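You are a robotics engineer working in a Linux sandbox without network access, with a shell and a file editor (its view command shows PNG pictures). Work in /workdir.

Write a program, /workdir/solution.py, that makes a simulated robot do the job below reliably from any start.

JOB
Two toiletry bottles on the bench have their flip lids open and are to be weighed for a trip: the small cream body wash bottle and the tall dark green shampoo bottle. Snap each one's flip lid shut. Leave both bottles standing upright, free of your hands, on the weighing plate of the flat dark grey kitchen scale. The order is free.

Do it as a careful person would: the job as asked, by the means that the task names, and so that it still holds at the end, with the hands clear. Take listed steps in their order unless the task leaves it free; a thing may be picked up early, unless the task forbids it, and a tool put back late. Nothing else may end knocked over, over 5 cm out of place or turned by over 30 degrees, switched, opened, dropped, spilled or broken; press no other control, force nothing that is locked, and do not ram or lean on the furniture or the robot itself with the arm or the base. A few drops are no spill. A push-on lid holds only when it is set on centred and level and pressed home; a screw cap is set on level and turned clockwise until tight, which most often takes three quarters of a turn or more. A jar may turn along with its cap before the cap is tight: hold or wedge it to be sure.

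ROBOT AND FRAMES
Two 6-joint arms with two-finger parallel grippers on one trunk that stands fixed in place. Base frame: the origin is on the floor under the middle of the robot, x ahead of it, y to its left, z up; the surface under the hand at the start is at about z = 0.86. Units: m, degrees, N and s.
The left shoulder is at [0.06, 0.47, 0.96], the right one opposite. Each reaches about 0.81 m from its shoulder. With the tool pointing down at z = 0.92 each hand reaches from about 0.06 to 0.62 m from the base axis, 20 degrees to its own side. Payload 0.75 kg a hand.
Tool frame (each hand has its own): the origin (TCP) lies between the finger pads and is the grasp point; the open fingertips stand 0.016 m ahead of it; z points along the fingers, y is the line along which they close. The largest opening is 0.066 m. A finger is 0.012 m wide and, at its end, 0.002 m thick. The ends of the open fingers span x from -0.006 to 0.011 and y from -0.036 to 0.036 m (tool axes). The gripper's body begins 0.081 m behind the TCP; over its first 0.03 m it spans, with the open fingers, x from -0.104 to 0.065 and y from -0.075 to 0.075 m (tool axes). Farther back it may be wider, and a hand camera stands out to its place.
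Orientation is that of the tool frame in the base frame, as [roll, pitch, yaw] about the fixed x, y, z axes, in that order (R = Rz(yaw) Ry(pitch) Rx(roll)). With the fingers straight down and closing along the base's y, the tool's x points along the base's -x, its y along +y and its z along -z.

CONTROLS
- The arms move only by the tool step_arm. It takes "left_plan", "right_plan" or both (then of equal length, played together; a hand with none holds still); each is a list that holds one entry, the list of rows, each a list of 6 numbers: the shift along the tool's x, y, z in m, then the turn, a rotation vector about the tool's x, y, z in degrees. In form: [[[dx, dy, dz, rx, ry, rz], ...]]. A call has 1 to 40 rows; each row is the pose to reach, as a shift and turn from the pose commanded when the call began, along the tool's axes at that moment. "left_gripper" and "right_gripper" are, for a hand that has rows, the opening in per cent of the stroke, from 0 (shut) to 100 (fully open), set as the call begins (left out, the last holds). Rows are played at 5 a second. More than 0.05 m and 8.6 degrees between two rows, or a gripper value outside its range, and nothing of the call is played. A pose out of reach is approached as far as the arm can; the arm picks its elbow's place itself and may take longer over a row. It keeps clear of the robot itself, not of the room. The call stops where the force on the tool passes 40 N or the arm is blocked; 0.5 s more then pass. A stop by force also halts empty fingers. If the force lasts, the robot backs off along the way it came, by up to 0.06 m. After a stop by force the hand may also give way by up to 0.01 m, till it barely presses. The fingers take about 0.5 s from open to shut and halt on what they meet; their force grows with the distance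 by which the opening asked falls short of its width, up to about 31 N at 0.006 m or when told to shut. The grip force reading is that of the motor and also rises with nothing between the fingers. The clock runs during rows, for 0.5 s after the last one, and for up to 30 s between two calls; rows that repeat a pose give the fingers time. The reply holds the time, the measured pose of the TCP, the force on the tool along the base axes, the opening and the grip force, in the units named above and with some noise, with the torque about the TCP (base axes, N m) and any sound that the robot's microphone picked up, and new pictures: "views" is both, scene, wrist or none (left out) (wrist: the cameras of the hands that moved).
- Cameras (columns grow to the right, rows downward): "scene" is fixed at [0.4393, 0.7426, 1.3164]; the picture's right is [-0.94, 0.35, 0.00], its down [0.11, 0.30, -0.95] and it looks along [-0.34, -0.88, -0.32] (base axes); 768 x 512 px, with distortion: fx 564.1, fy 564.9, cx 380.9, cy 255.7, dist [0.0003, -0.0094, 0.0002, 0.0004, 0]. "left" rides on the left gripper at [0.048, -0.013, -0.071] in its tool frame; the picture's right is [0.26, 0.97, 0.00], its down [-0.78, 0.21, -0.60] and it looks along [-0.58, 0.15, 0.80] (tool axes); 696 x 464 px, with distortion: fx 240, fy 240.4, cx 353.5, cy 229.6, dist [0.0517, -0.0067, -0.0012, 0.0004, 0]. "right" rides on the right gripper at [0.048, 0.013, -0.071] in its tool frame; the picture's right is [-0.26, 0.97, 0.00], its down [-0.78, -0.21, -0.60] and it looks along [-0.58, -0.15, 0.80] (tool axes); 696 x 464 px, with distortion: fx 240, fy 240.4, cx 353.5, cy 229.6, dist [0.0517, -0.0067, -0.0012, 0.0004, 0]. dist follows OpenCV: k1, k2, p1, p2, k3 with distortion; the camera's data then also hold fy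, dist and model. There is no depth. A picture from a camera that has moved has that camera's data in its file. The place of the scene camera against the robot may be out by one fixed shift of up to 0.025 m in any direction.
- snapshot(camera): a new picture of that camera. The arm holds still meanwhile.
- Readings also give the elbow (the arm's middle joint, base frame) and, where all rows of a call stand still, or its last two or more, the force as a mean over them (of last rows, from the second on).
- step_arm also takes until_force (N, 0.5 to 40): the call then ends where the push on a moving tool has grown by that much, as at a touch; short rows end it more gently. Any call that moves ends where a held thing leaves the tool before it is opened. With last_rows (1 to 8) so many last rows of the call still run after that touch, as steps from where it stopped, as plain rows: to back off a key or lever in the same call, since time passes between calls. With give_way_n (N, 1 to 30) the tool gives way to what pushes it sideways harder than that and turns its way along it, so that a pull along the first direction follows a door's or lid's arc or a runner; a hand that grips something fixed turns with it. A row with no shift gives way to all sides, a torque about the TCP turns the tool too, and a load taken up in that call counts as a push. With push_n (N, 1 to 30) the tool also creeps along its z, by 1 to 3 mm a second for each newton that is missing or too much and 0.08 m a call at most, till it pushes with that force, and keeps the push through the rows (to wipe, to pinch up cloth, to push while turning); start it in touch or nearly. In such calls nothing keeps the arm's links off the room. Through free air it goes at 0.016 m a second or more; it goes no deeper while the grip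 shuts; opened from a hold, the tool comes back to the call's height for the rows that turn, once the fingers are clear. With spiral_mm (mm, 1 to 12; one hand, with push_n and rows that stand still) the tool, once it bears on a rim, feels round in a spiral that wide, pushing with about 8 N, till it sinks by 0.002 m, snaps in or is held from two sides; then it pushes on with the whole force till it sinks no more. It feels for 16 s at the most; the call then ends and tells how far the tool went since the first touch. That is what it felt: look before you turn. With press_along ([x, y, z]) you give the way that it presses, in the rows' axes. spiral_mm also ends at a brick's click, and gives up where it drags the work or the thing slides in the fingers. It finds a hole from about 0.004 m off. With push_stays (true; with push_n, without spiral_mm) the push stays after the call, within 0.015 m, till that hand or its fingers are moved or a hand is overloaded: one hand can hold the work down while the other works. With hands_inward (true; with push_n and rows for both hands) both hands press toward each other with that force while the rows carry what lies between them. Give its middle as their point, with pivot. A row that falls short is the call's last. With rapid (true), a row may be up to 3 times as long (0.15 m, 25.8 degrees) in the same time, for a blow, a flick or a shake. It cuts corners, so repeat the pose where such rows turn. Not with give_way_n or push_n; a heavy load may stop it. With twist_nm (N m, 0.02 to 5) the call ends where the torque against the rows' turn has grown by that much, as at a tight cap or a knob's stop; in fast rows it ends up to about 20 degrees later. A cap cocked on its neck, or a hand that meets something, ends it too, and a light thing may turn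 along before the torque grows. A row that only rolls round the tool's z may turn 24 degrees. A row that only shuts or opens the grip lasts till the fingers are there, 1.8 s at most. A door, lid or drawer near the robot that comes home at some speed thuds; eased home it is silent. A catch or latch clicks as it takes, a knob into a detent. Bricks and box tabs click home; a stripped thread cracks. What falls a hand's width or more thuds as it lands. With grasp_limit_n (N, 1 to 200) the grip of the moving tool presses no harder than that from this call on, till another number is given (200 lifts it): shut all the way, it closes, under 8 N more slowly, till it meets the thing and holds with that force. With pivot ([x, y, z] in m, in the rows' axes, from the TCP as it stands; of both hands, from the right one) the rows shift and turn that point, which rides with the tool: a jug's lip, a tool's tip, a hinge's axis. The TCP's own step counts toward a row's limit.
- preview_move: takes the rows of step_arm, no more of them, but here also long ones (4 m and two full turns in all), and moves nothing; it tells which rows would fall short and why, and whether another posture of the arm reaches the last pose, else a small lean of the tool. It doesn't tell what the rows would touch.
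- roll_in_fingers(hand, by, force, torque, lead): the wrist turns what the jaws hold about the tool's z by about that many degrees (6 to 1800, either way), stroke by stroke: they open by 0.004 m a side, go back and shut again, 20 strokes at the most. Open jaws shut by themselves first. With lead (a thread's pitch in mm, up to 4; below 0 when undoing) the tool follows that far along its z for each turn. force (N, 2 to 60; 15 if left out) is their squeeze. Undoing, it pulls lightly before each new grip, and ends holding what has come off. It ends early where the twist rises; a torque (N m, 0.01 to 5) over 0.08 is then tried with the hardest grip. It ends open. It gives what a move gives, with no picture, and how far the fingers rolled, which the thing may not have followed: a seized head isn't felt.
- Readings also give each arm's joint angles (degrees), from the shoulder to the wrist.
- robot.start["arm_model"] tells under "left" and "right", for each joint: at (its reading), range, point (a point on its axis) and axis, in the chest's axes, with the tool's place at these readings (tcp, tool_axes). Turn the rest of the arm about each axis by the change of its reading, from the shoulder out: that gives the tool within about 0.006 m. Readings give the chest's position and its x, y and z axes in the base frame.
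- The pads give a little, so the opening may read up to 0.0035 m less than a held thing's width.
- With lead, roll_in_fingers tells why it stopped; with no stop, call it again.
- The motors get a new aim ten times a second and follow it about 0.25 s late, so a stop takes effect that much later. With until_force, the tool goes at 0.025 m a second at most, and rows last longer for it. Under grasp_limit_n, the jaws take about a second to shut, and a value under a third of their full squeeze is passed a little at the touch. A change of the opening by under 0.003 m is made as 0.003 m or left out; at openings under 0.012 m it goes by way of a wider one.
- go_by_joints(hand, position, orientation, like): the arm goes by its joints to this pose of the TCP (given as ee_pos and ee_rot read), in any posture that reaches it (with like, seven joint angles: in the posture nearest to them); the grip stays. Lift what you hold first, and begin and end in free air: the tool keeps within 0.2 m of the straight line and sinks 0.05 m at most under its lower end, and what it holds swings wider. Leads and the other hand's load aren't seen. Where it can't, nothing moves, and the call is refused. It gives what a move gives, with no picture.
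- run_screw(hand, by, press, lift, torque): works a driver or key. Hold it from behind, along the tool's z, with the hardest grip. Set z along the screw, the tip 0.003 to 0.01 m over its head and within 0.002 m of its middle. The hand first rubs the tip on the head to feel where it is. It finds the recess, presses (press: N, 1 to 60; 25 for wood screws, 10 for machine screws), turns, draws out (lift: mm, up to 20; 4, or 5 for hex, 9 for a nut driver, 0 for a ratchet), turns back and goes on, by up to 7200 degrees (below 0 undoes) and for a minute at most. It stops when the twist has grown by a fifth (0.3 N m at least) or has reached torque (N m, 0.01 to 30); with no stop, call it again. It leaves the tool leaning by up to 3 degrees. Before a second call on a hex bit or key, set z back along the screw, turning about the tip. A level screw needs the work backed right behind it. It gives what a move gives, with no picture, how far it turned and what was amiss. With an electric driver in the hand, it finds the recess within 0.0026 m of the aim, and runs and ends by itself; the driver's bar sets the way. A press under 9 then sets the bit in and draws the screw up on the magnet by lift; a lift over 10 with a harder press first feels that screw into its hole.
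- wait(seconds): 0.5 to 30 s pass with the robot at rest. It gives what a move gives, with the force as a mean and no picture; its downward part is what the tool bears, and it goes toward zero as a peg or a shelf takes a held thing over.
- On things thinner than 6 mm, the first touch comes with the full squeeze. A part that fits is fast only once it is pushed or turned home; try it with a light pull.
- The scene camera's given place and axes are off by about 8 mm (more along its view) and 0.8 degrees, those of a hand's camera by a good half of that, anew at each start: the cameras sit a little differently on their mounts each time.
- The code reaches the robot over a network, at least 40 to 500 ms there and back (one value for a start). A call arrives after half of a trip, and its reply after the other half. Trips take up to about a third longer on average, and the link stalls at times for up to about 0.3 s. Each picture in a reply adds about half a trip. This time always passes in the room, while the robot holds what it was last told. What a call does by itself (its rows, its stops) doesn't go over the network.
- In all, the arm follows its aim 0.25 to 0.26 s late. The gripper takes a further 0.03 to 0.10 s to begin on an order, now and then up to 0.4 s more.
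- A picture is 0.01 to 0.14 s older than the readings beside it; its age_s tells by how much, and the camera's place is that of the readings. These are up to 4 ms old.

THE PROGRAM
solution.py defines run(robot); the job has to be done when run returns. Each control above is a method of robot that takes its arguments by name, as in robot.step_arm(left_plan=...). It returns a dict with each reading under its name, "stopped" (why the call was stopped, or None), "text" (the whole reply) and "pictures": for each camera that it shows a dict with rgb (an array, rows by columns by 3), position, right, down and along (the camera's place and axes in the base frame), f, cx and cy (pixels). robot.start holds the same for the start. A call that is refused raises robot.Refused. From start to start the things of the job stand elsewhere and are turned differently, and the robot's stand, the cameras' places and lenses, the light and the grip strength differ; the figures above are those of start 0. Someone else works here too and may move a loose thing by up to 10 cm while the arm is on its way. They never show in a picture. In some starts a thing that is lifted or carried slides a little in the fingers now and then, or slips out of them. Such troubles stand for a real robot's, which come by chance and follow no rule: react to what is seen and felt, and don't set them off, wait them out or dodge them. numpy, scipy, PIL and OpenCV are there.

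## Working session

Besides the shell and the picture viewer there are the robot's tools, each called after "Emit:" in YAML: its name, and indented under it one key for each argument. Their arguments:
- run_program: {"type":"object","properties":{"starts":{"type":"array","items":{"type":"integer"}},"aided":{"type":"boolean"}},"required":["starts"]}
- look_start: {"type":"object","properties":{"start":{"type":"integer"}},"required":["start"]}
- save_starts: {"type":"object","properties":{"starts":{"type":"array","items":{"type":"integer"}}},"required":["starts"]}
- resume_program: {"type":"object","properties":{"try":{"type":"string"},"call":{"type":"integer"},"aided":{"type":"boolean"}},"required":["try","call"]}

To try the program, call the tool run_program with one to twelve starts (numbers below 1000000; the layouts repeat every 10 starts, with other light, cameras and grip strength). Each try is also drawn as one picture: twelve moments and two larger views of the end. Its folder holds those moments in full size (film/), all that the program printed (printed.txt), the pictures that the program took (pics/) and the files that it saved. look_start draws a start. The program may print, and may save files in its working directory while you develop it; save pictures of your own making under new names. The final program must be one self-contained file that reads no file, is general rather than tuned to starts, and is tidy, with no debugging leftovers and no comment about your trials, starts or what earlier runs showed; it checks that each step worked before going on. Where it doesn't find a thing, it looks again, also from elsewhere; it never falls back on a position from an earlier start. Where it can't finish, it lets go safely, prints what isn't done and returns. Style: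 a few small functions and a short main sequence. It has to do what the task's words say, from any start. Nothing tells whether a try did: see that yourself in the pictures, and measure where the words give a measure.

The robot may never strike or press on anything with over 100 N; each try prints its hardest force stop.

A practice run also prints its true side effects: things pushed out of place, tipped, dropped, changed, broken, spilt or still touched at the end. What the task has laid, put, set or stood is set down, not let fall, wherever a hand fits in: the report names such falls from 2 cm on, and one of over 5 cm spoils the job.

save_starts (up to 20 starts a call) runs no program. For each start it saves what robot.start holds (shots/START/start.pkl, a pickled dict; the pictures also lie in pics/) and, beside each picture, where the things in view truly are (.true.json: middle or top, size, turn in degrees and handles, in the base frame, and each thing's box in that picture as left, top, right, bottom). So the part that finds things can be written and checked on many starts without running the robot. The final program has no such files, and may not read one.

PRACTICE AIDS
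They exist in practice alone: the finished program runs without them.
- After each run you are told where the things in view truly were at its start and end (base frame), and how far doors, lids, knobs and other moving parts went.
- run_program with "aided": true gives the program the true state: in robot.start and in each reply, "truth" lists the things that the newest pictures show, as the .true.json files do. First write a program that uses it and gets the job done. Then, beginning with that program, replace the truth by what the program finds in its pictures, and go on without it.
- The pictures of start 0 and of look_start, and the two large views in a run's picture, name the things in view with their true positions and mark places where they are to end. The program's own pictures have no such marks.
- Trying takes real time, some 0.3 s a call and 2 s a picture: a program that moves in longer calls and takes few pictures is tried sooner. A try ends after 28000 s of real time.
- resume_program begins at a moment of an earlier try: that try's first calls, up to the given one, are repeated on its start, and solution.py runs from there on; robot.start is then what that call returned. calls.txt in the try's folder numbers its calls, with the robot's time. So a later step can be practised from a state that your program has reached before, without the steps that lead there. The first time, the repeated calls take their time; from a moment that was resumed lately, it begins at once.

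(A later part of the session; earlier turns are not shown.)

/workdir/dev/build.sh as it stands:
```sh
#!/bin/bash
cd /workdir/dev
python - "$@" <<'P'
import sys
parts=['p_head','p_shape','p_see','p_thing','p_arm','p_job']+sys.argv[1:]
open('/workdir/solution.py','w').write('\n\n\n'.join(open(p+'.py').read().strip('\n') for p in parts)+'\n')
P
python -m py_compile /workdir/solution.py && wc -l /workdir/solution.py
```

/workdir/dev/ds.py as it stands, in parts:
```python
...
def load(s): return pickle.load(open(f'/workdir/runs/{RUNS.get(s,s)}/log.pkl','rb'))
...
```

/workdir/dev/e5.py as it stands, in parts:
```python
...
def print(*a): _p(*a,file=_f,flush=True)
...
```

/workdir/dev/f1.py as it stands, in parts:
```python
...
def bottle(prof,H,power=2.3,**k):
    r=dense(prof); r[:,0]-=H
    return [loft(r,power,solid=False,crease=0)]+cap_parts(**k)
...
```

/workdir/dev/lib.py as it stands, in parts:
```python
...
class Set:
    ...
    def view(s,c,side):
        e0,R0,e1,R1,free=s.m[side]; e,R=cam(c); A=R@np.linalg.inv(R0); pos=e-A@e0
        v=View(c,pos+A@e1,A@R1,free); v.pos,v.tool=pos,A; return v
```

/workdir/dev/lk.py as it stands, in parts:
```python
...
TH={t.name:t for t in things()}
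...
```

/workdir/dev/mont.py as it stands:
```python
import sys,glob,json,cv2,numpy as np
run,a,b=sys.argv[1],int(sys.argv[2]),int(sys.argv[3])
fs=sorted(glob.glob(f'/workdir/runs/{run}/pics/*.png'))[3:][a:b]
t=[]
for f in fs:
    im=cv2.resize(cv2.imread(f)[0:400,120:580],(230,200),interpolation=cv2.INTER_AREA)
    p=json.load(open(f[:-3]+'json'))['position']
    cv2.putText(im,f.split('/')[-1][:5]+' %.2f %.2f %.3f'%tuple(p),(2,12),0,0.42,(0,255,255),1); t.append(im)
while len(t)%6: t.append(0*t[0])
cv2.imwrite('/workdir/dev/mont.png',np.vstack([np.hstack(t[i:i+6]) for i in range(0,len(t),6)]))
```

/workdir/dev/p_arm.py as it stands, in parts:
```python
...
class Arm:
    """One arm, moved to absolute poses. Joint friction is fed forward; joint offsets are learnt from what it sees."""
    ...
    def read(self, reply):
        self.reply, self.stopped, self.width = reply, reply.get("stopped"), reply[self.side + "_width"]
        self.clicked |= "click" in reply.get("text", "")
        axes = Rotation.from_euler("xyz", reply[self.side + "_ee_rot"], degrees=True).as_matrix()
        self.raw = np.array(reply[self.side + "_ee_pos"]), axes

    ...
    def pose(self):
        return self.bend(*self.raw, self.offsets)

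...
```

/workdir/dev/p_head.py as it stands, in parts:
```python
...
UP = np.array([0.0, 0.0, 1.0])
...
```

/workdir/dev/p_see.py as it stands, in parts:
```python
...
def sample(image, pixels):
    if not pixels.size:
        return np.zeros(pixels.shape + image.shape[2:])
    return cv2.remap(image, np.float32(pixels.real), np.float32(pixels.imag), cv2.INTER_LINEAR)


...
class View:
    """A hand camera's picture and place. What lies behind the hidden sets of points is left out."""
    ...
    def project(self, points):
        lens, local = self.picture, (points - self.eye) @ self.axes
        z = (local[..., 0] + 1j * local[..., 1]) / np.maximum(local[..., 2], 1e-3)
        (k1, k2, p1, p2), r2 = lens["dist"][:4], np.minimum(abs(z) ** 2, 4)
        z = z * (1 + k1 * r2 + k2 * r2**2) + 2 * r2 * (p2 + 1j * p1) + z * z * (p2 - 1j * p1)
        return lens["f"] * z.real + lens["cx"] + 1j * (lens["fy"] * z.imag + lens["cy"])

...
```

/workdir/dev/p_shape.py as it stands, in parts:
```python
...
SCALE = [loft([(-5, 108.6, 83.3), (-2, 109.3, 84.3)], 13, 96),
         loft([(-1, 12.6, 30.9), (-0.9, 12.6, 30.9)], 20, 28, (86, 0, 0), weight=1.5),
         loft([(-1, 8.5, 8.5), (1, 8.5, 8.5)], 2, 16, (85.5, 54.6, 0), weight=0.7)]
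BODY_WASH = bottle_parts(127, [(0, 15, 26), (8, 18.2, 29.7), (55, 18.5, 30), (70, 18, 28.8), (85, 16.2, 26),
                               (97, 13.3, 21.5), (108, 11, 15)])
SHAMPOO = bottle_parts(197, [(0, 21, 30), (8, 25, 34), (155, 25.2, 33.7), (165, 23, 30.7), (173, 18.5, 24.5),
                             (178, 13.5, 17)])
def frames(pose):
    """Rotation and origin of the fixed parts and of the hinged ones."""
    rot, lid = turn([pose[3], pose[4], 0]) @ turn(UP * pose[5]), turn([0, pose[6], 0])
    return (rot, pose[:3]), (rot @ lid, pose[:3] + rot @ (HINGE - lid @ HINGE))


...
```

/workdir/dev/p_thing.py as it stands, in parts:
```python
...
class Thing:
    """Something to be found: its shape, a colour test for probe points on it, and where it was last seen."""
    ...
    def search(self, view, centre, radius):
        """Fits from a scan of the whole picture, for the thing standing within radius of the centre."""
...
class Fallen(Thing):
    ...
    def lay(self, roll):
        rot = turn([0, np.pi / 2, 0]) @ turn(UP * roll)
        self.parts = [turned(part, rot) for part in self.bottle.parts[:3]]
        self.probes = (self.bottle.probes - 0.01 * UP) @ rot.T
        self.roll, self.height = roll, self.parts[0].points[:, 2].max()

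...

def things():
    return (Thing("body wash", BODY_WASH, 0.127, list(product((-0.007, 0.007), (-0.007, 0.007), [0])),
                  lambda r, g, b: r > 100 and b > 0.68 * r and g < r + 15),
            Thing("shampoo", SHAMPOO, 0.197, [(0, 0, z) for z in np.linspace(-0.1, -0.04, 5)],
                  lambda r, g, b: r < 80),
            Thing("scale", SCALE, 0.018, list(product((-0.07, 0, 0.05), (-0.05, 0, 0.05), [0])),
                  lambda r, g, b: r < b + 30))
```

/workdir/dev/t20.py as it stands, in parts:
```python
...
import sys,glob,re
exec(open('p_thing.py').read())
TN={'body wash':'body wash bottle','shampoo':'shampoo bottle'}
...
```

```bash
cd /workdir/runs; cat > ../dev/mont2.py <<'P'
import sys,glob,json,cv2,numpy as np
run,a,b=sys.argv[1],int(sys.argv[2]),int(sys.argv[3]); n=int(sys.argv[4]) if len(sys.argv)>4 else 3
fs=[f for f in sorted(glob.glob(f'/workdir/runs/{run}/pics/*.png')) if 'scene' not in f][a:b]
t=[]; w=1392//n; h=w*2//3
for f in fs:
    im=cv2.resize(cv2.imread(f),(w,h),interpolation=cv2.INTER_AREA)
    p=json.load(open(f[:-3]+'json'))['position']
    cv2.putText(im,f.split('/')[-1][:5]+' %.2f %.2f %.3f'%tuple(p),(2,12),0,0.42,(0,255,255),1); t.append(im)
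while len(t)%n: t.append(0*t[0])
cv2.imwrite('/workdir/dev/mont.png',np.vstack([np.hstack(t[i:i+n]) for i in range(0,len(t),n)]))
P
python ../dev/mont2.py 022_start7754 0 12; ls 022_start7754/pics | grep png | tr '\n' ' '
```

```text
(no output)
```

View /workdir/dev/mont.png

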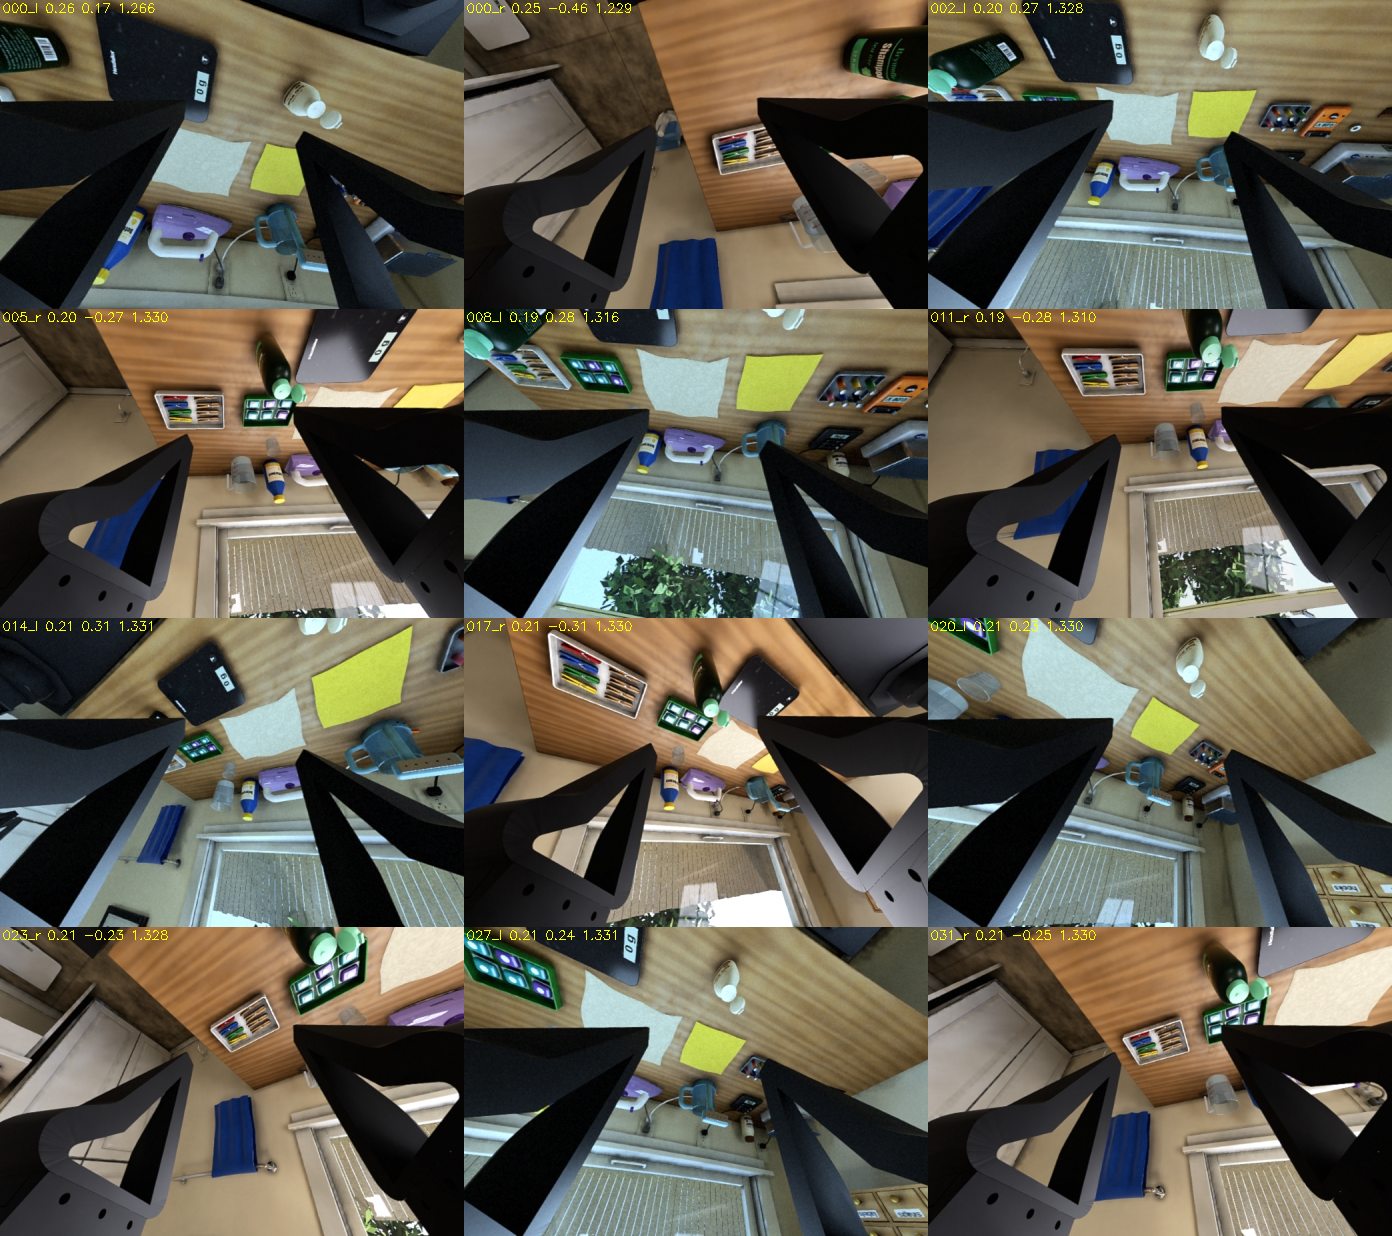

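```bash
cd /workdir/runs; python - <<'P'
import cv2,numpy as np
im=cv2.imread('022_start7754/pics/002_left.png')[...,::-1]
print('cap',im[68:76,428:436].reshape(-1,3).mean(0),'cloth',im[160:190,300:340].reshape(-1,3).mean(0),'mean',im.reshape(-1,3).mean(0))
P
python ../dev/mont2.py 022_start8865 0 24 4;  ls 022_start8865/pics | grep png | wc -l; ls /workdir/shots | wc -l; ls /workdir/shots | tr '\n' ' '
```

```text
cap [209.515625 248.1875   252.65625 ] cloth [182.725      212.74333333 214.03666667] mean [86.1030705  90.49341062 81.19124368]
177
20
0 1 10 11 12 13 14 15 16 17 18 19 2 3 4 5 6 7 8 9 
```

View /workdir/dev/mont.png

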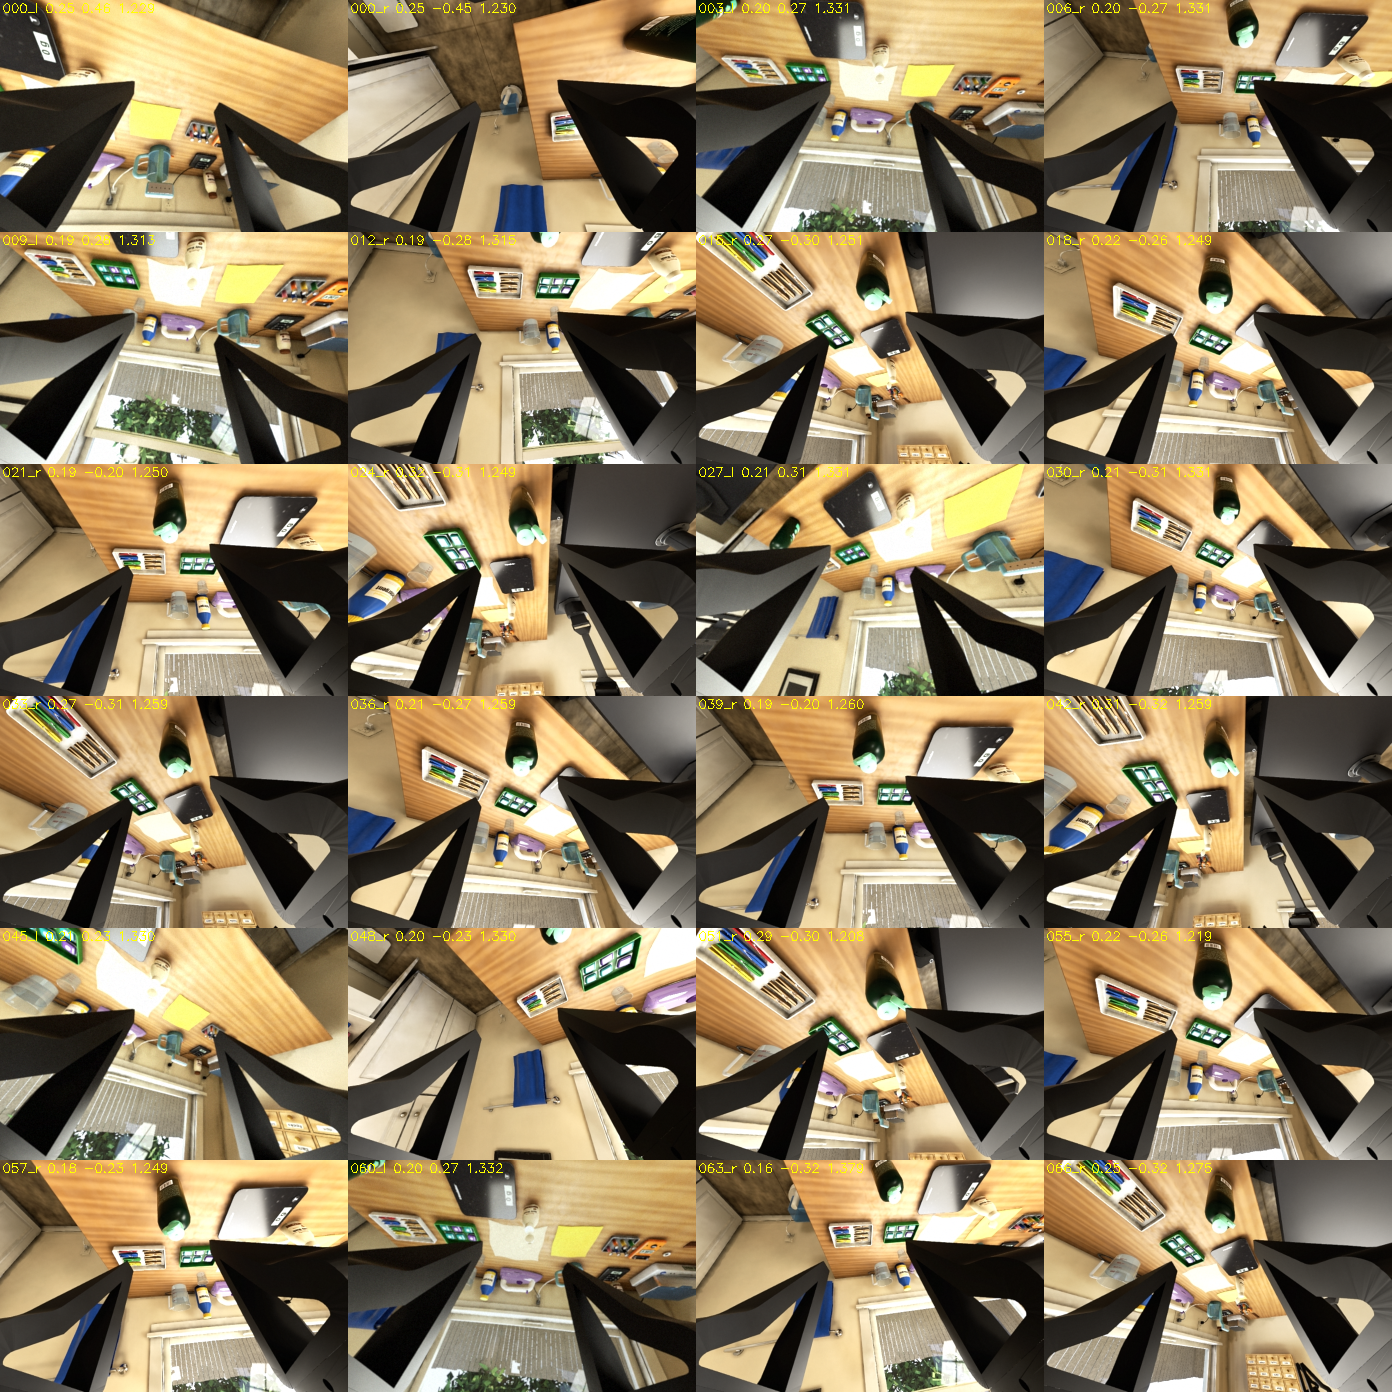

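```bash
cd /workdir/dev
mkdir -p bak4; cp p_*.py bak4/
```

```text
(no output)
```

Emit:
save_starts:
  starts: [7754,8865,1000,1001,1002,1003,1004,1005,1006,1007,1008,1009,1010,1011,1012,1013,1014,1015,1016,1017]

```text
shots/7754: start.pkl, pics/000_scene.true.json, pics/000_right.true.json, pics/000_left.true.json
shots/8865: start.pkl, pics/000_scene.true.json, pics/000_right.true.json, pics/000_left.true.json
shots/1000: start.pkl, pics/000_scene.true.json, pics/000_right.true.json, pics/000_left.true.json
shots/1001: start.pkl, pics/000_scene.true.json, pics/000_right.true.json, pics/000_left.true.json
shots/1002: start.pkl, pics/000_scene.true.json, pics/000_right.true.json, pics/000_left.true.json
shots/1003: start.pkl, pics/000_scene.true.json, pics/000_right.true.json, pics/000_left.true.json
shots/1004: start.pkl, pics/000_scene.true.json, pics/000_right.true.json, pics/000_left.true.json
shots/1005: start.pkl, pics/000_scene.true.json, pics/000_right.true.json, pics/000_left.true.json
shots/1006: start.pkl, pics/000_scene.true.json, pics/000_right.true.json, pics/000_left.true.json
shots/1007: start.pkl, pics/000_scene.true.json, pics/000_right.true.json, pics/000_left.true.json
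shots/1008: start.pkl, pics/000_scene.true.json, pics/000_right.true.json, pics/000_left.true.json
shots/1009: start.pkl, pics/000_scene.true.json, pics/000_right.true.json, pics/000_left.true.json
shots/1010: start.pkl, pics/000_scene.true.json, pics/000_right.true.json, pics/000_left.true.json
shots/1011: start.pkl, pics/000_scene.true.json, pics/000_right.true.json, pics/000_left.true.json
shots/1012: start.pkl, pics/000_scene.true.json, pics/000_right.true.json, pics/000_left.true.json
shots/1013: start.pkl, pics/000_scene.true.json, pics/000_right.true.json, pics/000_left.true.json
shots/1014: start.pkl, pics/000_scene.true.json, pics/000_right.true.json, pics/000_left.true.json
shots/1015: start.pkl, pics/000_scene.true.json, pics/000_right.true.json, pics/000_left.true.json
shots/1016: start.pkl, pics/000_scene.true.json, pics/000_right.true.json, pics/000_left.true.json
shots/1017: start.pkl, pics/000_scene.true.json, pics/000_right.true.json, pics/000_left.true.json
```

Emit:
save_starts:
  starts: [1018,1019,1020,1021,1022,1023,1024,1025,1026,1027,1028,1029,1030,1031,1032,1033,1034,1035,1036,1037]

```text
shots/1018: start.pkl, pics/000_scene.true.json, pics/000_right.true.json, pics/000_left.true.json
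shots/1019: start.pkl, pics/000_scene.true.json, pics/000_right.true.json, pics/000_left.true.json
shots/1020: start.pkl, pics/000_scene.true.json, pics/000_right.true.json, pics/000_left.true.json
shots/1021: start.pkl, pics/000_scene.true.json, pics/000_right.true.json, pics/000_left.true.json
shots/1022: start.pkl, pics/000_scene.true.json, pics/000_right.true.json, pics/000_left.true.json
shots/1023: start.pkl, pics/000_scene.true.json, pics/000_right.true.json, pics/000_left.true.json
shots/1024: start.pkl, pics/000_scene.true.json, pics/000_right.true.json, pics/000_left.true.json
shots/1025: start.pkl, pics/000_scene.true.json, pics/000_right.true.json, pics/000_left.true.json
shots/1026: start.pkl, pics/000_scene.true.json, pics/000_right.true.json, pics/000_left.true.json
shots/1027: start.pkl, pics/000_scene.true.json, pics/000_right.true.json, pics/000_left.true.json
shots/1028: start.pkl, pics/000_scene.true.json, pics/000_right.true.json, pics/000_left.true.json
shots/1029: start.pkl, pics/000_scene.true.json, pics/000_right.true.json, pics/000_left.true.json
shots/1030: start.pkl, pics/000_scene.true.json, pics/000_right.true.json, pics/000_left.true.json
shots/1031: start.pkl, pics/000_scene.true.json, pics/000_right.true.json, pics/000_left.true.json
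shots/1032: start.pkl, pics/000_scene.true.json, pics/000_right.true.json, pics/000_left.true.json
shots/1033: start.pkl, pics/000_scene.true.json, pics/000_right.true.json, pics/000_left.true.json
shots/1034: start.pkl, pics/000_scene.true.json, pics/000_right.true.json, pics/000_left.true.json
shots/1035: start.pkl, pics/000_scene.true.json, pics/000_right.true.json, pics/000_left.true.json
shots/1036: start.pkl, pics/000_scene.true.json, pics/000_right.true.json, pics/000_left.true.json
shots/1037: start.pkl, pics/000_scene.true.json, pics/000_right.true.json, pics/000_left.true.json
```

Emit:
save_starts:
  starts: [1038,1039,1040,1041,1042,1043,1044,1045,1046,1047,1048,1049,1050,1051,1052,1053,1054,1055,1056,1057]

```text
shots/1038: start.pkl, pics/000_scene.true.json, pics/000_right.true.json, pics/000_left.true.json
shots/1039: start.pkl, pics/000_scene.true.json, pics/000_right.true.json, pics/000_left.true.json
shots/1040: start.pkl, pics/000_scene.true.json, pics/000_right.true.json, pics/000_left.true.json
shots/1041: start.pkl, pics/000_scene.true.json, pics/000_right.true.json, pics/000_left.true.json
shots/1042: start.pkl, pics/000_scene.true.json, pics/000_right.true.json, pics/000_left.true.json
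shots/1043: start.pkl, pics/000_scene.true.json, pics/000_right.true.json, pics/000_left.true.json
shots/1044: start.pkl, pics/000_scene.true.json, pics/000_right.true.json, pics/000_left.true.json
shots/1045: start.pkl, pics/000_scene.true.json, pics/000_right.true.json, pics/000_left.true.json
shots/1046: start.pkl, pics/000_scene.true.json, pics/000_right.true.json, pics/000_left.true.json
shots/1047: start.pkl, pics/000_scene.true.json, pics/000_right.true.json, pics/000_left.true.json
shots/1048: start.pkl, pics/000_scene.true.json, pics/000_right.true.json, pics/000_left.true.json
shots/1049: start.pkl, pics/000_scene.true.json, pics/000_right.true.json, pics/000_left.true.json
shots/1050: start.pkl, pics/000_scene.true.json, pics/000_right.true.json, pics/000_left.true.json
shots/1051: start.pkl, pics/000_scene.true.json, pics/000_right.true.json, pics/000_left.true.json
shots/1052: start.pkl, pics/000_scene.true.json, pics/000_right.true.json, pics/000_left.true.json
shots/1053: start.pkl, pics/000_scene.true.json, pics/000_right.true.json, pics/000_left.true.json
shots/1054: start.pkl, pics/000_scene.true.json, pics/000_right.true.json, pics/000_left.true.json
shots/1055: start.pkl, pics/000_scene.true.json, pics/000_right.true.json, pics/000_left.true.json
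shots/1056: start.pkl, pics/000_scene.true.json, pics/000_right.true.json, pics/000_left.true.json
shots/1057: start.pkl, pics/000_scene.true.json, pics/000_right.true.json, pics/000_left.true.json
```

Emit:
save_starts:
  starts: [1058,1059,1060,1061,1062,1063,1064,1065,1066,1067,1068,1069,1070,1071,1072,1073,1074,1075,1076,1077]

```text
shots/1058: start.pkl, pics/000_scene.true.json, pics/000_right.true.json, pics/000_left.true.json
shots/1059: start.pkl, pics/000_scene.true.json, pics/000_right.true.json, pics/000_left.true.json
shots/1060: start.pkl, pics/000_scene.true.json, pics/000_right.true.json, pics/000_left.true.json
shots/1061: start.pkl, pics/000_scene.true.json, pics/000_right.true.json, pics/000_left.true.json
shots/1062: start.pkl, pics/000_scene.true.json, pics/000_right.true.json, pics/000_left.true.json
shots/1063: start.pkl, pics/000_scene.true.json, pics/000_right.true.json, pics/000_left.true.json
shots/1064: start.pkl, pics/000_scene.true.json, pics/000_right.true.json, pics/000_left.true.json
shots/1065: start.pkl, pics/000_scene.true.json, pics/000_right.true.json, pics/000_left.true.json
shots/1066: start.pkl, pics/000_scene.true.json, pics/000_right.true.json, pics/000_left.true.json
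shots/1067: start.pkl, pics/000_scene.true.json, pics/000_right.true.json, pics/000_left.true.json
shots/1068: start.pkl, pics/000_scene.true.json, pics/000_right.true.json, pics/000_left.true.json
shots/1069: start.pkl, pics/000_scene.true.json, pics/000_right.true.json, pics/000_left.true.json
shots/1070: start.pkl, pics/000_scene.true.json, pics/000_right.true.json, pics/000_left.true.json
shots/1071: start.pkl, pics/000_scene.true.json, pics/000_right.true.json, pics/000_left.true.json
shots/1072: start.pkl, pics/000_scene.true.json, pics/000_right.true.json, pics/000_left.true.json
shots/1073: start.pkl, pics/000_scene.true.json, pics/000_right.true.json, pics/000_left.true.json
shots/1074: start.pkl, pics/000_scene.true.json, pics/000_right.true.json, pics/000_left.true.json
shots/1075: start.pkl, pics/000_scene.true.json, pics/000_right.true.json, pics/000_left.true.json
shots/1076: start.pkl, pics/000_scene.true.json, pics/000_right.true.json, pics/000_left.true.json
shots/1077: start.pkl, pics/000_scene.true.json, pics/000_right.true.json, pics/000_left.true.json
```

Emit:
save_starts:
  starts: [1078,1079,1080,1081,1082,1083,1084,1085,1086,1087,1088,1089,1090,1091,1092,1093,1094,1095,1096,1097]

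```text
shots/1078: start.pkl, pics/000_scene.true.json, pics/000_right.true.json, pics/000_left.true.json
shots/1079: start.pkl, pics/000_scene.true.json, pics/000_right.true.json, pics/000_left.true.json
shots/1080: start.pkl, pics/000_scene.true.json, pics/000_right.true.json, pics/000_left.true.json
shots/1081: start.pkl, pics/000_scene.true.json, pics/000_right.true.json, pics/000_left.true.json
shots/1082: start.pkl, pics/000_scene.true.json, pics/000_right.true.json, pics/000_left.true.json
shots/1083: start.pkl, pics/000_scene.true.json, pics/000_right.true.json, pics/000_left.true.json
shots/1084: start.pkl, pics/000_scene.true.json, pics/000_right.true.json, pics/000_left.true.json
shots/1085: start.pkl, pics/000_scene.true.json, pics/000_right.true.json, pics/000_left.true.json
shots/1086: start.pkl, pics/000_scene.true.json, pics/000_right.true.json, pics/000_left.true.json
shots/1087: start.pkl, pics/000_scene.true.json, pics/000_right.true.json, pics/000_left.true.json
shots/1088: start.pkl, pics/000_scene.true.json, pics/000_right.true.json, pics/000_left.true.json
shots/1089: start.pkl, pics/000_scene.true.json, pics/000_right.true.json, pics/000_left.true.json
shots/1090: start.pkl, pics/000_scene.true.json, pics/000_right.true.json, pics/000_left.true.json
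shots/1091: start.pkl, pics/000_scene.true.json, pics/000_right.true.json, pics/000_left.true.json
shots/1092: start.pkl, pics/000_scene.true.json, pics/000_right.true.json, pics/000_left.true.json
shots/1093: start.pkl, pics/000_scene.true.json, pics/000_right.true.json, pics/000_left.true.json
shots/1094: start.pkl, pics/000_scene.true.json, pics/000_right.true.json, pics/000_left.true.json
shots/1095: start.pkl, pics/000_scene.true.json, pics/000_right.true.json, pics/000_left.true.json
shots/1096: start.pkl, pics/000_scene.true.json, pics/000_right.true.json, pics/000_left.true.json
shots/1097: start.pkl, pics/000_scene.true.json, pics/000_right.true.json, pics/000_left.true.json
```

Emit:
save_starts:
  starts: [1098,1099,1100,1101,1102,1103,1104,1105,1106,1107,1108,1109,1110,1111,1112,1113,1114,1115,1116,1117]

```text
shots/1098: start.pkl, pics/000_scene.true.json, pics/000_right.true.json, pics/000_left.true.json
shots/1099: start.pkl, pics/000_scene.true.json, pics/000_right.true.json, pics/000_left.true.json
shots/1100: start.pkl, pics/000_scene.true.json, pics/000_right.true.json, pics/000_left.true.json
shots/1101: start.pkl, pics/000_scene.true.json, pics/000_right.true.json, pics/000_left.true.json
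shots/1102: start.pkl, pics/000_scene.true.json, pics/000_right.true.json, pics/000_left.true.json
shots/1103: start.pkl, pics/000_scene.true.json, pics/000_right.true.json, pics/000_left.true.json
shots/1104: start.pkl, pics/000_scene.true.json, pics/000_right.true.json, pics/000_left.true.json
shots/1105: start.pkl, pics/000_scene.true.json, pics/000_right.true.json, pics/000_left.true.json
shots/1106: start.pkl, pics/000_scene.true.json, pics/000_right.true.json, pics/000_left.true.json
shots/1107: start.pkl, pics/000_scene.true.json, pics/000_right.true.json, pics/000_left.true.json
shots/1108: start.pkl, pics/000_scene.true.json, pics/000_right.true.json, pics/000_left.true.json
shots/1109: start.pkl, pics/000_scene.true.json, pics/000_right.true.json, pics/000_left.true.json
shots/1110: start.pkl, pics/000_scene.true.json, pics/000_right.true.json, pics/000_left.true.json
shots/1111: start.pkl, pics/000_scene.true.json, pics/000_right.true.json, pics/000_left.true.json
shots/1112: start.pkl, pics/000_scene.true.json, pics/000_right.true.json, pics/000_left.true.json
shots/1113: start.pkl, pics/000_scene.true.json, pics/000_right.true.json, pics/000_left.true.json
shots/1114: start.pkl, pics/000_scene.true.json, pics/000_right.true.json, pics/000_left.true.json
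shots/1115: start.pkl, pics/000_scene.true.json, pics/000_right.true.json, pics/000_left.true.json
shots/1116: start.pkl, pics/000_scene.true.json, pics/000_right.true.json, pics/000_left.true.json
shots/1117: start.pkl, pics/000_scene.true.json, pics/000_right.true.json, pics/000_left.true.json
```

Emit:
save_starts:
  starts: [1118,1119,1120,1121,1122,1123,1124,1125,1126,1127,1128,1129,1130,1131,1132,1133,1134,1135,1136,1137]

```text
shots/1118: start.pkl, pics/000_scene.true.json, pics/000_right.true.json, pics/000_left.true.json
shots/1119: start.pkl, pics/000_scene.true.json, pics/000_right.true.json, pics/000_left.true.json
shots/1120: start.pkl, pics/000_scene.true.json, pics/000_right.true.json, pics/000_left.true.json
shots/1121: start.pkl, pics/000_scene.true.json, pics/000_right.true.json, pics/000_left.true.json
shots/1122: start.pkl, pics/000_scene.true.json, pics/000_right.true.json, pics/000_left.true.json
shots/1123: start.pkl, pics/000_scene.true.json, pics/000_right.true.json, pics/000_left.true.json
shots/1124: start.pkl, pics/000_scene.true.json, pics/000_right.true.json, pics/000_left.true.json
shots/1125: start.pkl, pics/000_scene.true.json, pics/000_right.true.json, pics/000_left.true.json
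shots/1126: start.pkl, pics/000_scene.true.json, pics/000_right.true.json, pics/000_left.true.json
shots/1127: start.pkl, pics/000_scene.true.json, pics/000_right.true.json, pics/000_left.true.json
shots/1128: start.pkl, pics/000_scene.true.json, pics/000_right.true.json, pics/000_left.true.json
shots/1129: start.pkl, pics/000_scene.true.json, pics/000_right.true.json, pics/000_left.true.json
shots/1130: start.pkl, pics/000_scene.true.json, pics/000_right.true.json, pics/000_left.true.json
shots/1131: start.pkl, pics/000_scene.true.json, pics/000_right.true.json, pics/000_left.true.json
shots/1132: start.pkl, pics/000_scene.true.json, pics/000_right.true.json, pics/000_left.true.json
shots/1133: start.pkl, pics/000_scene.true.json, pics/000_right.true.json, pics/000_left.true.json
shots/1134: start.pkl, pics/000_scene.true.json, pics/000_right.true.json, pics/000_left.true.json
shots/1135: start.pkl, pics/000_scene.true.json, pics/000_right.true.json, pics/000_left.true.json
shots/1136: start.pkl, pics/000_scene.true.json, pics/000_right.true.json, pics/000_left.true.json
shots/1137: start.pkl, pics/000_scene.true.json, pics/000_right.true.json, pics/000_left.true.json
```

```bash
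cd /workdir/dev; nproc; cat > light.py <<'P'
import glob,cv2,numpy as np,os,pickle
rows=[]
for d in glob.glob('/workdir/shots/*'):
    s=int(os.path.basename(d))
    for cam in ('left','right'):
        im=cv2.imread(f'{d}/pics/000_{cam}.png')[...,::-1].astype(np.float32)
        g=im.mean(2); m=im.reshape(-1,3).mean(0)
        lap=cv2.Laplacian(g,cv2.CV_32F); mid=(g>60)&(g<200)
        noise=np.median(abs(lap[mid]))
        a=cv2.GaussianBlur(g,(0,0),1.5); sharp=np.percentile(np.hypot(*np.gradient(cv2.GaussianBlur(g,(0,0),0.5))),99.5)/np.percentile(np.hypot(*np.gradient(a)),99.5)
        rows.append((s,cam=='right',m.mean(),np.log(m[0]/m[1]),np.log(m[2]/m[1]),(im.max(2)>250).mean(),noise,sharp))
R=np.array(rows); pickle.dump(R,open('light.pkl','wb'))
names='mean r/g b/g clip noise sharp'.split()
for c in (0,1):
    r=R[R[:,1]==c].copy()
    print('cam',c,len(r))
    for k in (3,4):
        for l in range(10): i=r[:,0]%10==l; r[i,k]-=np.median(r[i,k])
    for k,n in enumerate(names,2):
        o=np.argsort(r[:,k]); f=lambda ii:' '.join(f'{int(r[i,0])}:{r[i,k]:.2f}' for i in ii)
        print(' ',n,'med %.2f'%np.median(r[:,k]),'| lo',f(o[:4]),'| hi',f(o[::-1][:4]),'| fails',f([i for i in range(len(r)) if r[i,0]>5000]))
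P
python light.py; du -sh /workdir/runs; df -h /workdir | tail -1; ls /workdir/runs/*/log.pkl | wc -l
```

```text
2
cam 0 160
  mean med 81.27 | lo 1016:43.31 1099:45.05 1069:52.79 19:58.55 | hi 1085:127.52 8865:126.40 1015:118.90 1125:116.37 | fails 7754:71.44 8865:126.40
  r/g med 0.00 | lo 7754:-0.16 1063:-0.11 1073:-0.10 1096:-0.09 | hi 14:0.13 1:0.11 1124:0.10 1046:0.09 | fails 7754:-0.16 8865:-0.01
  b/g med 0.00 | lo 1046:-0.13 1099:-0.12 1016:-0.11 1115:-0.11 | hi 1100:0.13 7754:0.12 1096:0.12 1120:0.11 | fails 7754:0.12 8865:-0.08
  clip med 0.00 | lo 1096:0.00 1095:0.00 1046:0.00 1083:0.00 | hi 1015:0.22 8865:0.22 1125:0.20 1137:0.14 | fails 7754:0.00 8865:0.22
  noise med 3.33 | lo 1098:1.67 1130:1.67 1047:2.00 1030:2.00 | hi 16:6.00 1002:5.67 0:5.67 1001:5.67 | fails 7754:5.00 8865:5.00
  sharp med 1.69 | lo 1109:1.36 1130:1.40 1066:1.40 1108:1.40 | hi 1020:2.10 1010:2.02 1093:2.00 1117:1.99 | fails 7754:1.72 8865:1.51
cam 1 160
  mean med 73.23 | lo 1078:45.02 1000:51.44 1079:53.18 1106:54.54 | hi 1107:106.41 1011:105.42 1027:104.38 1048:102.38 | fails 7754:70.58 8865:100.79
  r/g med 0.00 | lo 1064:-0.11 1080:-0.08 1012:-0.08 1009:-0.07 | hi 1129:0.11 1022:0.10 14:0.09 1046:0.09 | fails 7754:0.03 8865:0.01
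  b/g med 0.00 | lo 1114:-0.16 1129:-0.15 1022:-0.12 1002:-0.11 | hi 1068:0.14 1026:0.13 1120:0.12 1009:0.11 | fails 7754:0.01 8865:-0.05
  clip med 0.00 | lo 3:0.00 1073:0.00 1121:0.00 1095:0.00 | hi 1048:0.12 1108:0.09 1115:0.07 1116:0.06 | fails 7754:0.00 8865:0.04
  noise med 3.00 | lo 1024:1.67 15:1.67 1130:1.67 1125:1.67 | hi 1048:6.00 1008:5.67 1086:5.33 1023:5.33 | fails 7754:2.00 8865:2.33
  sharp med 1.67 | lo 2:1.39 1022:1.39 1072:1.39 7:1.41 | hi 1055:2.01 1056:2.00 1094:2.00 1123:1.97 | fails 7754:1.82 8865:1.66
9.8G	/workdir/runs
/dev/vda        252G   13G   70G  15% /
102
```

```bash
cd /workdir/dev; cat ds.py | head -30; echo ----; cat t22.py | head -40; echo ---; cat lk.py; python - <<'P'
import json
t=json.load(open('/workdir/shots/1085/pics/000_scene.true.json'))
print(type(t), str(t)[:900])
P
```

```text
import pickle, numpy as np, cv2
RUNS={0:'006_start0',**{s:f'007_start{s}' for s in range(10,20)}}
def load(s): return pickle.load(open(f'/workdir/runs/{RUNS.get(s,s)}/log.pkl','rb'))
def pics(L,tag,side=None):
    for e in L:
        if e['tag']==tag and (side is None or e['side']==side):
            for cam,c in e['pictures'].items(): yield e,cam,c
----
from lk import *
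for i in range(34,41):
    e=entry(17,121,i); v=view_of(e)
    for roll in (0,np.pi/2):
        th=Fallen(things()[1],roll); f=max(th.search(v,np.array([.37,-.12,0]),0.3),key=lambda f:f.match,default=None)
        print(i,round(roll),f and (round(float(f.match),2),f.pose[:3].round(3),np.degrees(f.pose[3:6]).round()))
---
from lib import *
import glob
def entry(run,start,i,_c={}):
    k=(run,start)
    if k not in _c: _c[k]=pickle.load(open(f'/workdir/runs/{int(run):03d}_start{start}/log.pkl','rb'))
    return _c[k] if i is None else _c[k][i]
TH={t.name:t for t in things()}
def parts_of(e):
    if e.get('roll') is None: return TH[e['name']].parts
    f=Fallen(TH[e['name']]); f.lay(e['roll']); return f.parts
def view_of(e): return View(e['picture'],e['eye'],e['axes'],[np.float64(h) for h in e['hidden']])
if __name__=='__main__':
    ims=[]
    for a in sys.argv[1:]:
        full=a.endswith('f'); run,start,i=map(int,a.rstrip('f').split(':')); e=entry(run,start,i); v=view_of(e); p=e.get('fit'); p=e.get('prior') if p is None else p
        if full or p is None:
            im=cv2.resize(e['picture']['rgb'][...,::-1],(450,300)); im=cv2.copyMakeBorder(im,75,75,0,0,0)
            if p is not None: paint(im,v,parts_of(e),p,450/696,(0,-116))
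            cv2.putText(im,a,(2,12),0,.5,(255,255,255)); ims.append(im)
        else: ims.append(show(v,parts_of(e),p,450,text=a))
    cv2.imwrite('w.png',mosaic(ims,3))
<class 'dict'> {'time_s': 0.0, 'things': [{'name': 'body wash bottle flip lid', 'centre': [0.471, 0.261, 1.002], 'handles': [[0.478, 0.262, 1.017]], 'moves': 'turns', 'axis': [-0.19, 0.98, 0.0], 'pivot': [0.462, 0.259, 0.988], 'now': 110.0, 'shut_open': [0.0, 150.0], 'box': [218, 367, 244, 407]}, {'name': 'body wash bottle', 'centre': [0.447, 0.256, 0.923], 'size': [0.06, 0.037, 0.127], 'yaw': -79.0, 'tilt': 0, 'foot_top_z': [0.86, 0.987], 'box': [243, 390, 293, 515]}, {'name': 'kitchen scale pan', 'top': [0.4, 0.072, 0.878], 'size': [0.146, 0.14], 'yaw': 180.0}, {'name': 'shampoo bottle flip lid', 'centre': [0.299, -0.214, 1.072], 'handles': [[0.293, -0.217, 1.087]], 'moves': 'turns', 'axis': [0.43, -0.9, 0.0], 'pivot': [0.307, -0.211, 1.058], 'now': 110.0, 'shut_open': [0.0, 150.0], 'box': [345, 174, 361, 197]}, {'name': 'shampoo bottle', 'centre': [0.321, -0.204, 0.958], 'size': [0.068, 0.051, 0.197
```

```bash
cd /workdir/dev; cat > col.py <<'P'
from lk import *
import os
out=[]
for f in sorted(glob.glob('/workdir/runs/0[12]*/log.pkl')):
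    if int(os.path.basename(os.path.dirname(f))[:3])<12: continue
    L=pickle.load(open(f,'rb'))
    for i,e in enumerate(L):
        if e.get('fit') is None or e.get('roll') is not None or e['name'] not in TH: continue
        th=TH[e['name']]; v=View.__new__(View); v.picture,v.eye,v.axes=e['picture'],e['eye'],e['axes']
        rot,o=frames(e['fit'])[0]; rgb=e['picture']['rgb']
        def med(P):
            px=v.project(np.array(P)@rot.T+o)[:,None]; return np.median(sample(rgb,px)[:,0],0)
        body=med([(0,0,z) for z in np.linspace(-0.1,-0.04,5)]); 
        px=v.project(o+np.array([0,0,-0.07])); inside=5<px.real<690 and 5<px.imag<460
        out.append(dict(f=f,i=i,name=e['name'],probe=med(th.probes),body=body,cap=med(TH['body wash'].probes),inside=inside,lid=e['fit'][6],dist=np.linalg.norm(o-e['eye']),bright=np.percentile(rgb[...,0],75)))
pickle.dump(out,open('col.pkl','wb'))
P
python col.py; python - <<'P'
import pickle,numpy as np
np.set_printoptions(precision=2,suppress=True,linewidth=150)
O=pickle.load(open('/workdir/dev/col.pkl','rb')); q=[0,0.2,1,5,50,95,99,99.8,100]
for n in ('body wash','shampoo','scale'):
    o=[e for e in O if e['name']==n and (e['inside'] or n=='scale') and e['dist']>0.14]; print(n,len(o))
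    for k in (('cap','body') if n!='scale' else ('probe',)):
        c=np.array([e[k] for e in o])+1.0; br=np.array([e['bright'] for e in o])
        print(' ',k,'r  ',np.percentile(c[:,0],q)); print(' ',k,'r/p75',np.percentile(c[:,0]/br,q)); print(' ',k,'b/r',np.percentile(c[:,2]/c[:,0],q)); 
        if n=='scale': print('  r-b',np.percentile(c[:,0]-c[:,2],q))
        else: print(' ',k,'g/r',np.percentile(c[:,1]/c[:,0],q))
P
```

```text
body wash 548
  cap r   [148.   150.63 169.74 190.53 243.   256.   256.   256.   256.  ]
  cap r/p75 [0.84 0.86 0.91 1.08 1.32 1.57 1.63 1.78 1.78]
  cap b/r [0.7  0.7  0.72 0.81 0.97 1.01 1.05 1.1  1.11]
  cap g/r [0.89 0.89 0.91 0.95 1.   1.02 1.03 1.1  1.11]
  body r   [110.   118.66 133.41 162.   212.   254.   256.   256.   256.  ]
  body r/p75 [0.56 0.58 0.79 0.95 1.17 1.4  1.57 1.77 1.79]
  body b/r [0.63 0.63 0.65 0.69 0.84 0.94 0.98 1.01 1.02]
  body g/r [0.86 0.86 0.86 0.89 0.96 1.   1.02 1.06 1.06]
shampoo 547
  cap r   [ 35.5   43.64  60.84  87.15 169.   237.75 255.5  256.   256.  ]
  cap r/p75 [0.21 0.26 0.41 0.52 1.06 1.48 1.61 1.8  1.96]
  cap b/r [0.96 0.97 1.   1.02 1.16 1.3  1.37 1.39 1.4 ]
  cap g/r [1.   1.   1.   1.05 1.32 1.68 1.85 1.96 2.23]
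  body r   [ 1.    1.09  3.    4.    8.   19.   35.08 45.91 47.  ]
  body r/p75 [0.01 0.01 0.02 0.02 0.05 0.11 0.21 0.25 0.27]
  body b/r [0.25 0.25 0.35 0.44 0.8  1.21 1.47 1.66 3.  ]
  body g/r [0.67 0.79 0.83 1.   1.52 2.43 2.88 3.95 5.  ]
scale 1000
  probe r   [  4.     8.    13.99  18.    36.   161.   202.02 216.   218.  ]
  probe r/p75 [0.03 0.05 0.09 0.12 0.21 0.91 1.12 1.28 1.42]
  probe b/r [0.24 0.38 0.59 0.74 1.05 1.32 1.46 1.63 1.93]
  r-b [-45.   -45.   -38.01 -25.    -2.    11.    28.03  41.    47.  ]
```

```bash
cd /workdir/dev; cat lib.py | head -20; python - <<'P'
s=open('p_thing.py').read()
a=s.index('def things():')
s=s[:a]+'''def things():
    body = list(product([0], (-0.02, 0.02), (-0.05, -0.075, -0.1)))
    return (Thing("body wash", BODY_WASH, 0.127, body, lambda r, g, b: r > 70 and b > 0.52 * r),
            Thing("shampoo", SHAMPOO, 0.197, body, lambda r, g, b: r < 80),
            Thing("scale", SCALE, 0.018, list(product((-0.07, 0, 0.05), (-0.05, 0, 0.05), [0])),
                  lambda r, g, b: r < 1.3 * b + 25))
'''
s=s.replace("self.probes = (self.bottle.probes - 0.01 * UP) @ rot.T","self.probes = self.bottle.probes @ rot.T")
open('p_thing.py','w').write(s)
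P
./build.sh; cat > disc.py <<'P'
from lib import *
import glob,json,os
class Stub:
    def __init__(s,start): s.start=pickle.load(open(f'/workdir/shots/{start}/start.pkl','rb'))
    def snapshot(s,camera): return {'pictures':{camera:s.pic}}
def picture(f):
    p=json.load(open(f[:-3]+'json')); p={k:np.array(v) if isinstance(v,list) and k!='dist' else v for k,v in p.items()}; p['rgb']=cv2.imread(f)[...,::-1].copy(); return p
N={'body wash':'body wash bottle','shampoo':'shampoo bottle','scale':'kitchen scale'}
def truth(start):
    T={}
    for f in glob.glob(f'/workdir/shots/*{start%10}/pics/*.true.json')[:12]:
        for t in json.load(open(f))['things']: T[t['name']]=t
    return {k:np.array(T[v]['centre']) for k,v in N.items()}
if __name__=='__main__':
    run,start=sys.argv[1],int(sys.argv[2]); r=Stub(start); arms={s:Arm(r,s) for s in ('left','right')}; T=truth(start)
    for n in sys.argv[3:]:
        f=glob.glob(f'/workdir/runs/{run}_start{start}/pics/{int(n):03d}_*.png')[0]; side=f.split('_')[-1][:-4]; r.pic=picture(f); v=arms[side].view(); out=[]
        for th in things():
            fits=sorted(th.search(v,np.array([0.4,arms[side].shoulder[1]/2,0]),0.5),key=lambda f:-f.match)
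            good=[f.match for f in fits if np.linalg.norm((f.pose[:3]-T[th.name])[:2])<0.05]; bad=[f.match for f in fits if np.linalg.norm((f.pose[:3]-T[th.name])[:2])>=0.05]
            out.append(f"{th.name[:4]} true {max(good,default=0):.2f} false {max(bad,default=0):.2f}")
        print(n,side[0],' | '.join(out))
P
python disc.py 022 7754 2 5 8 11 14 20 27; python disc.py 022 8865 3 6 9 12 27 30 45 48 60
```

```text
import pickle,sys,time
for _n in ('p_head','p_shape','p_see','p_thing'): exec(open(f'/workdir/dev/{_n}.py').read())
from ds import *; from plt import grid as mosaic
PARTS={'body wash bottle':BODY_WASH,'shampoo bottle':SHAMPOO,'kitchen scale':SCALE}
def true_pose(T,name):
    t=T[name]
    if name=='kitchen scale': return np.array([*t['centre'][:2],.878,0,0,np.radians(t['yaw']-90),0])
    return np.array([*t['centre'][:2],t['foot_top_z'][1],0,0,np.radians(t['yaw']+90),np.radians(T[name+' flip lid']['now'])])
def paint(im,view,parts,pose,zoom,o,col=(255,0,255)):
    l=view.trace(parts,pose)
    for p,w in zip(l.pixels,l.weights):
        if w>0: cv2.circle(im,(int(((p.real-o[0]+.5)*zoom-.5)*16),int(((p.imag-o[1]+.5)*zoom-.5)*16)),12,col,-1,cv2.LINE_AA,4)
def show(view,parts,pose,size=340,pad=12,text=''):
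    l=view.trace(parts,pose); uv=l.pixels[l.weights>0] if (l.weights>0).any() else l.pixels
    w=int(min(max(np.ptp(uv.real),np.ptp(uv.imag))+2*pad,600)); o=(int((uv.real.min()+uv.real.max()-w)/2),int((uv.imag.min()+uv.imag.max()-w)/2))
    im=cv2.warpAffine(view.picture['rgb'][...,::-1].copy(),np.float32([[1,0,-o[0]],[0,1,-o[1]]]),(w,w)); im=cv2.resize(im,(size,size),interpolation=cv2.INTER_CUBIC)
    paint(im,view,parts,pose,size/w,o); cv2.putText(im,text,(2,12),0,.42,(255,255,255),3); cv2.putText(im,text,(2,12),0,.42,(160,0,0))
    return im
def cam(c): return np.array(c['position']),np.array([c['right'],c['down'],c['along']]).T
class Set:
977 /workdir/solution.pyTraceback (most recent call last):
  File "/workdir/dev/disc.py", line 15, in <module>
    run,start=sys.argv[1],int(sys.argv[2]); r=Stub(start); arms={s:Arm(r,s) for s in ('left','right')}; T=truth(start)
                                                                   ^^^
NameError: name 'Arm' is not defined
Traceback (most recent call last):
  File "/workdir/dev/disc.py", line 15, in <module>
    run,start=sys.argv[1],int(sys.argv[2]); r=Stub(start); arms={s:Arm(r,s) for s in ('left','right')}; T=truth(start)
                                                                   ^^^
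NameError: name 'Arm' is not defined
```

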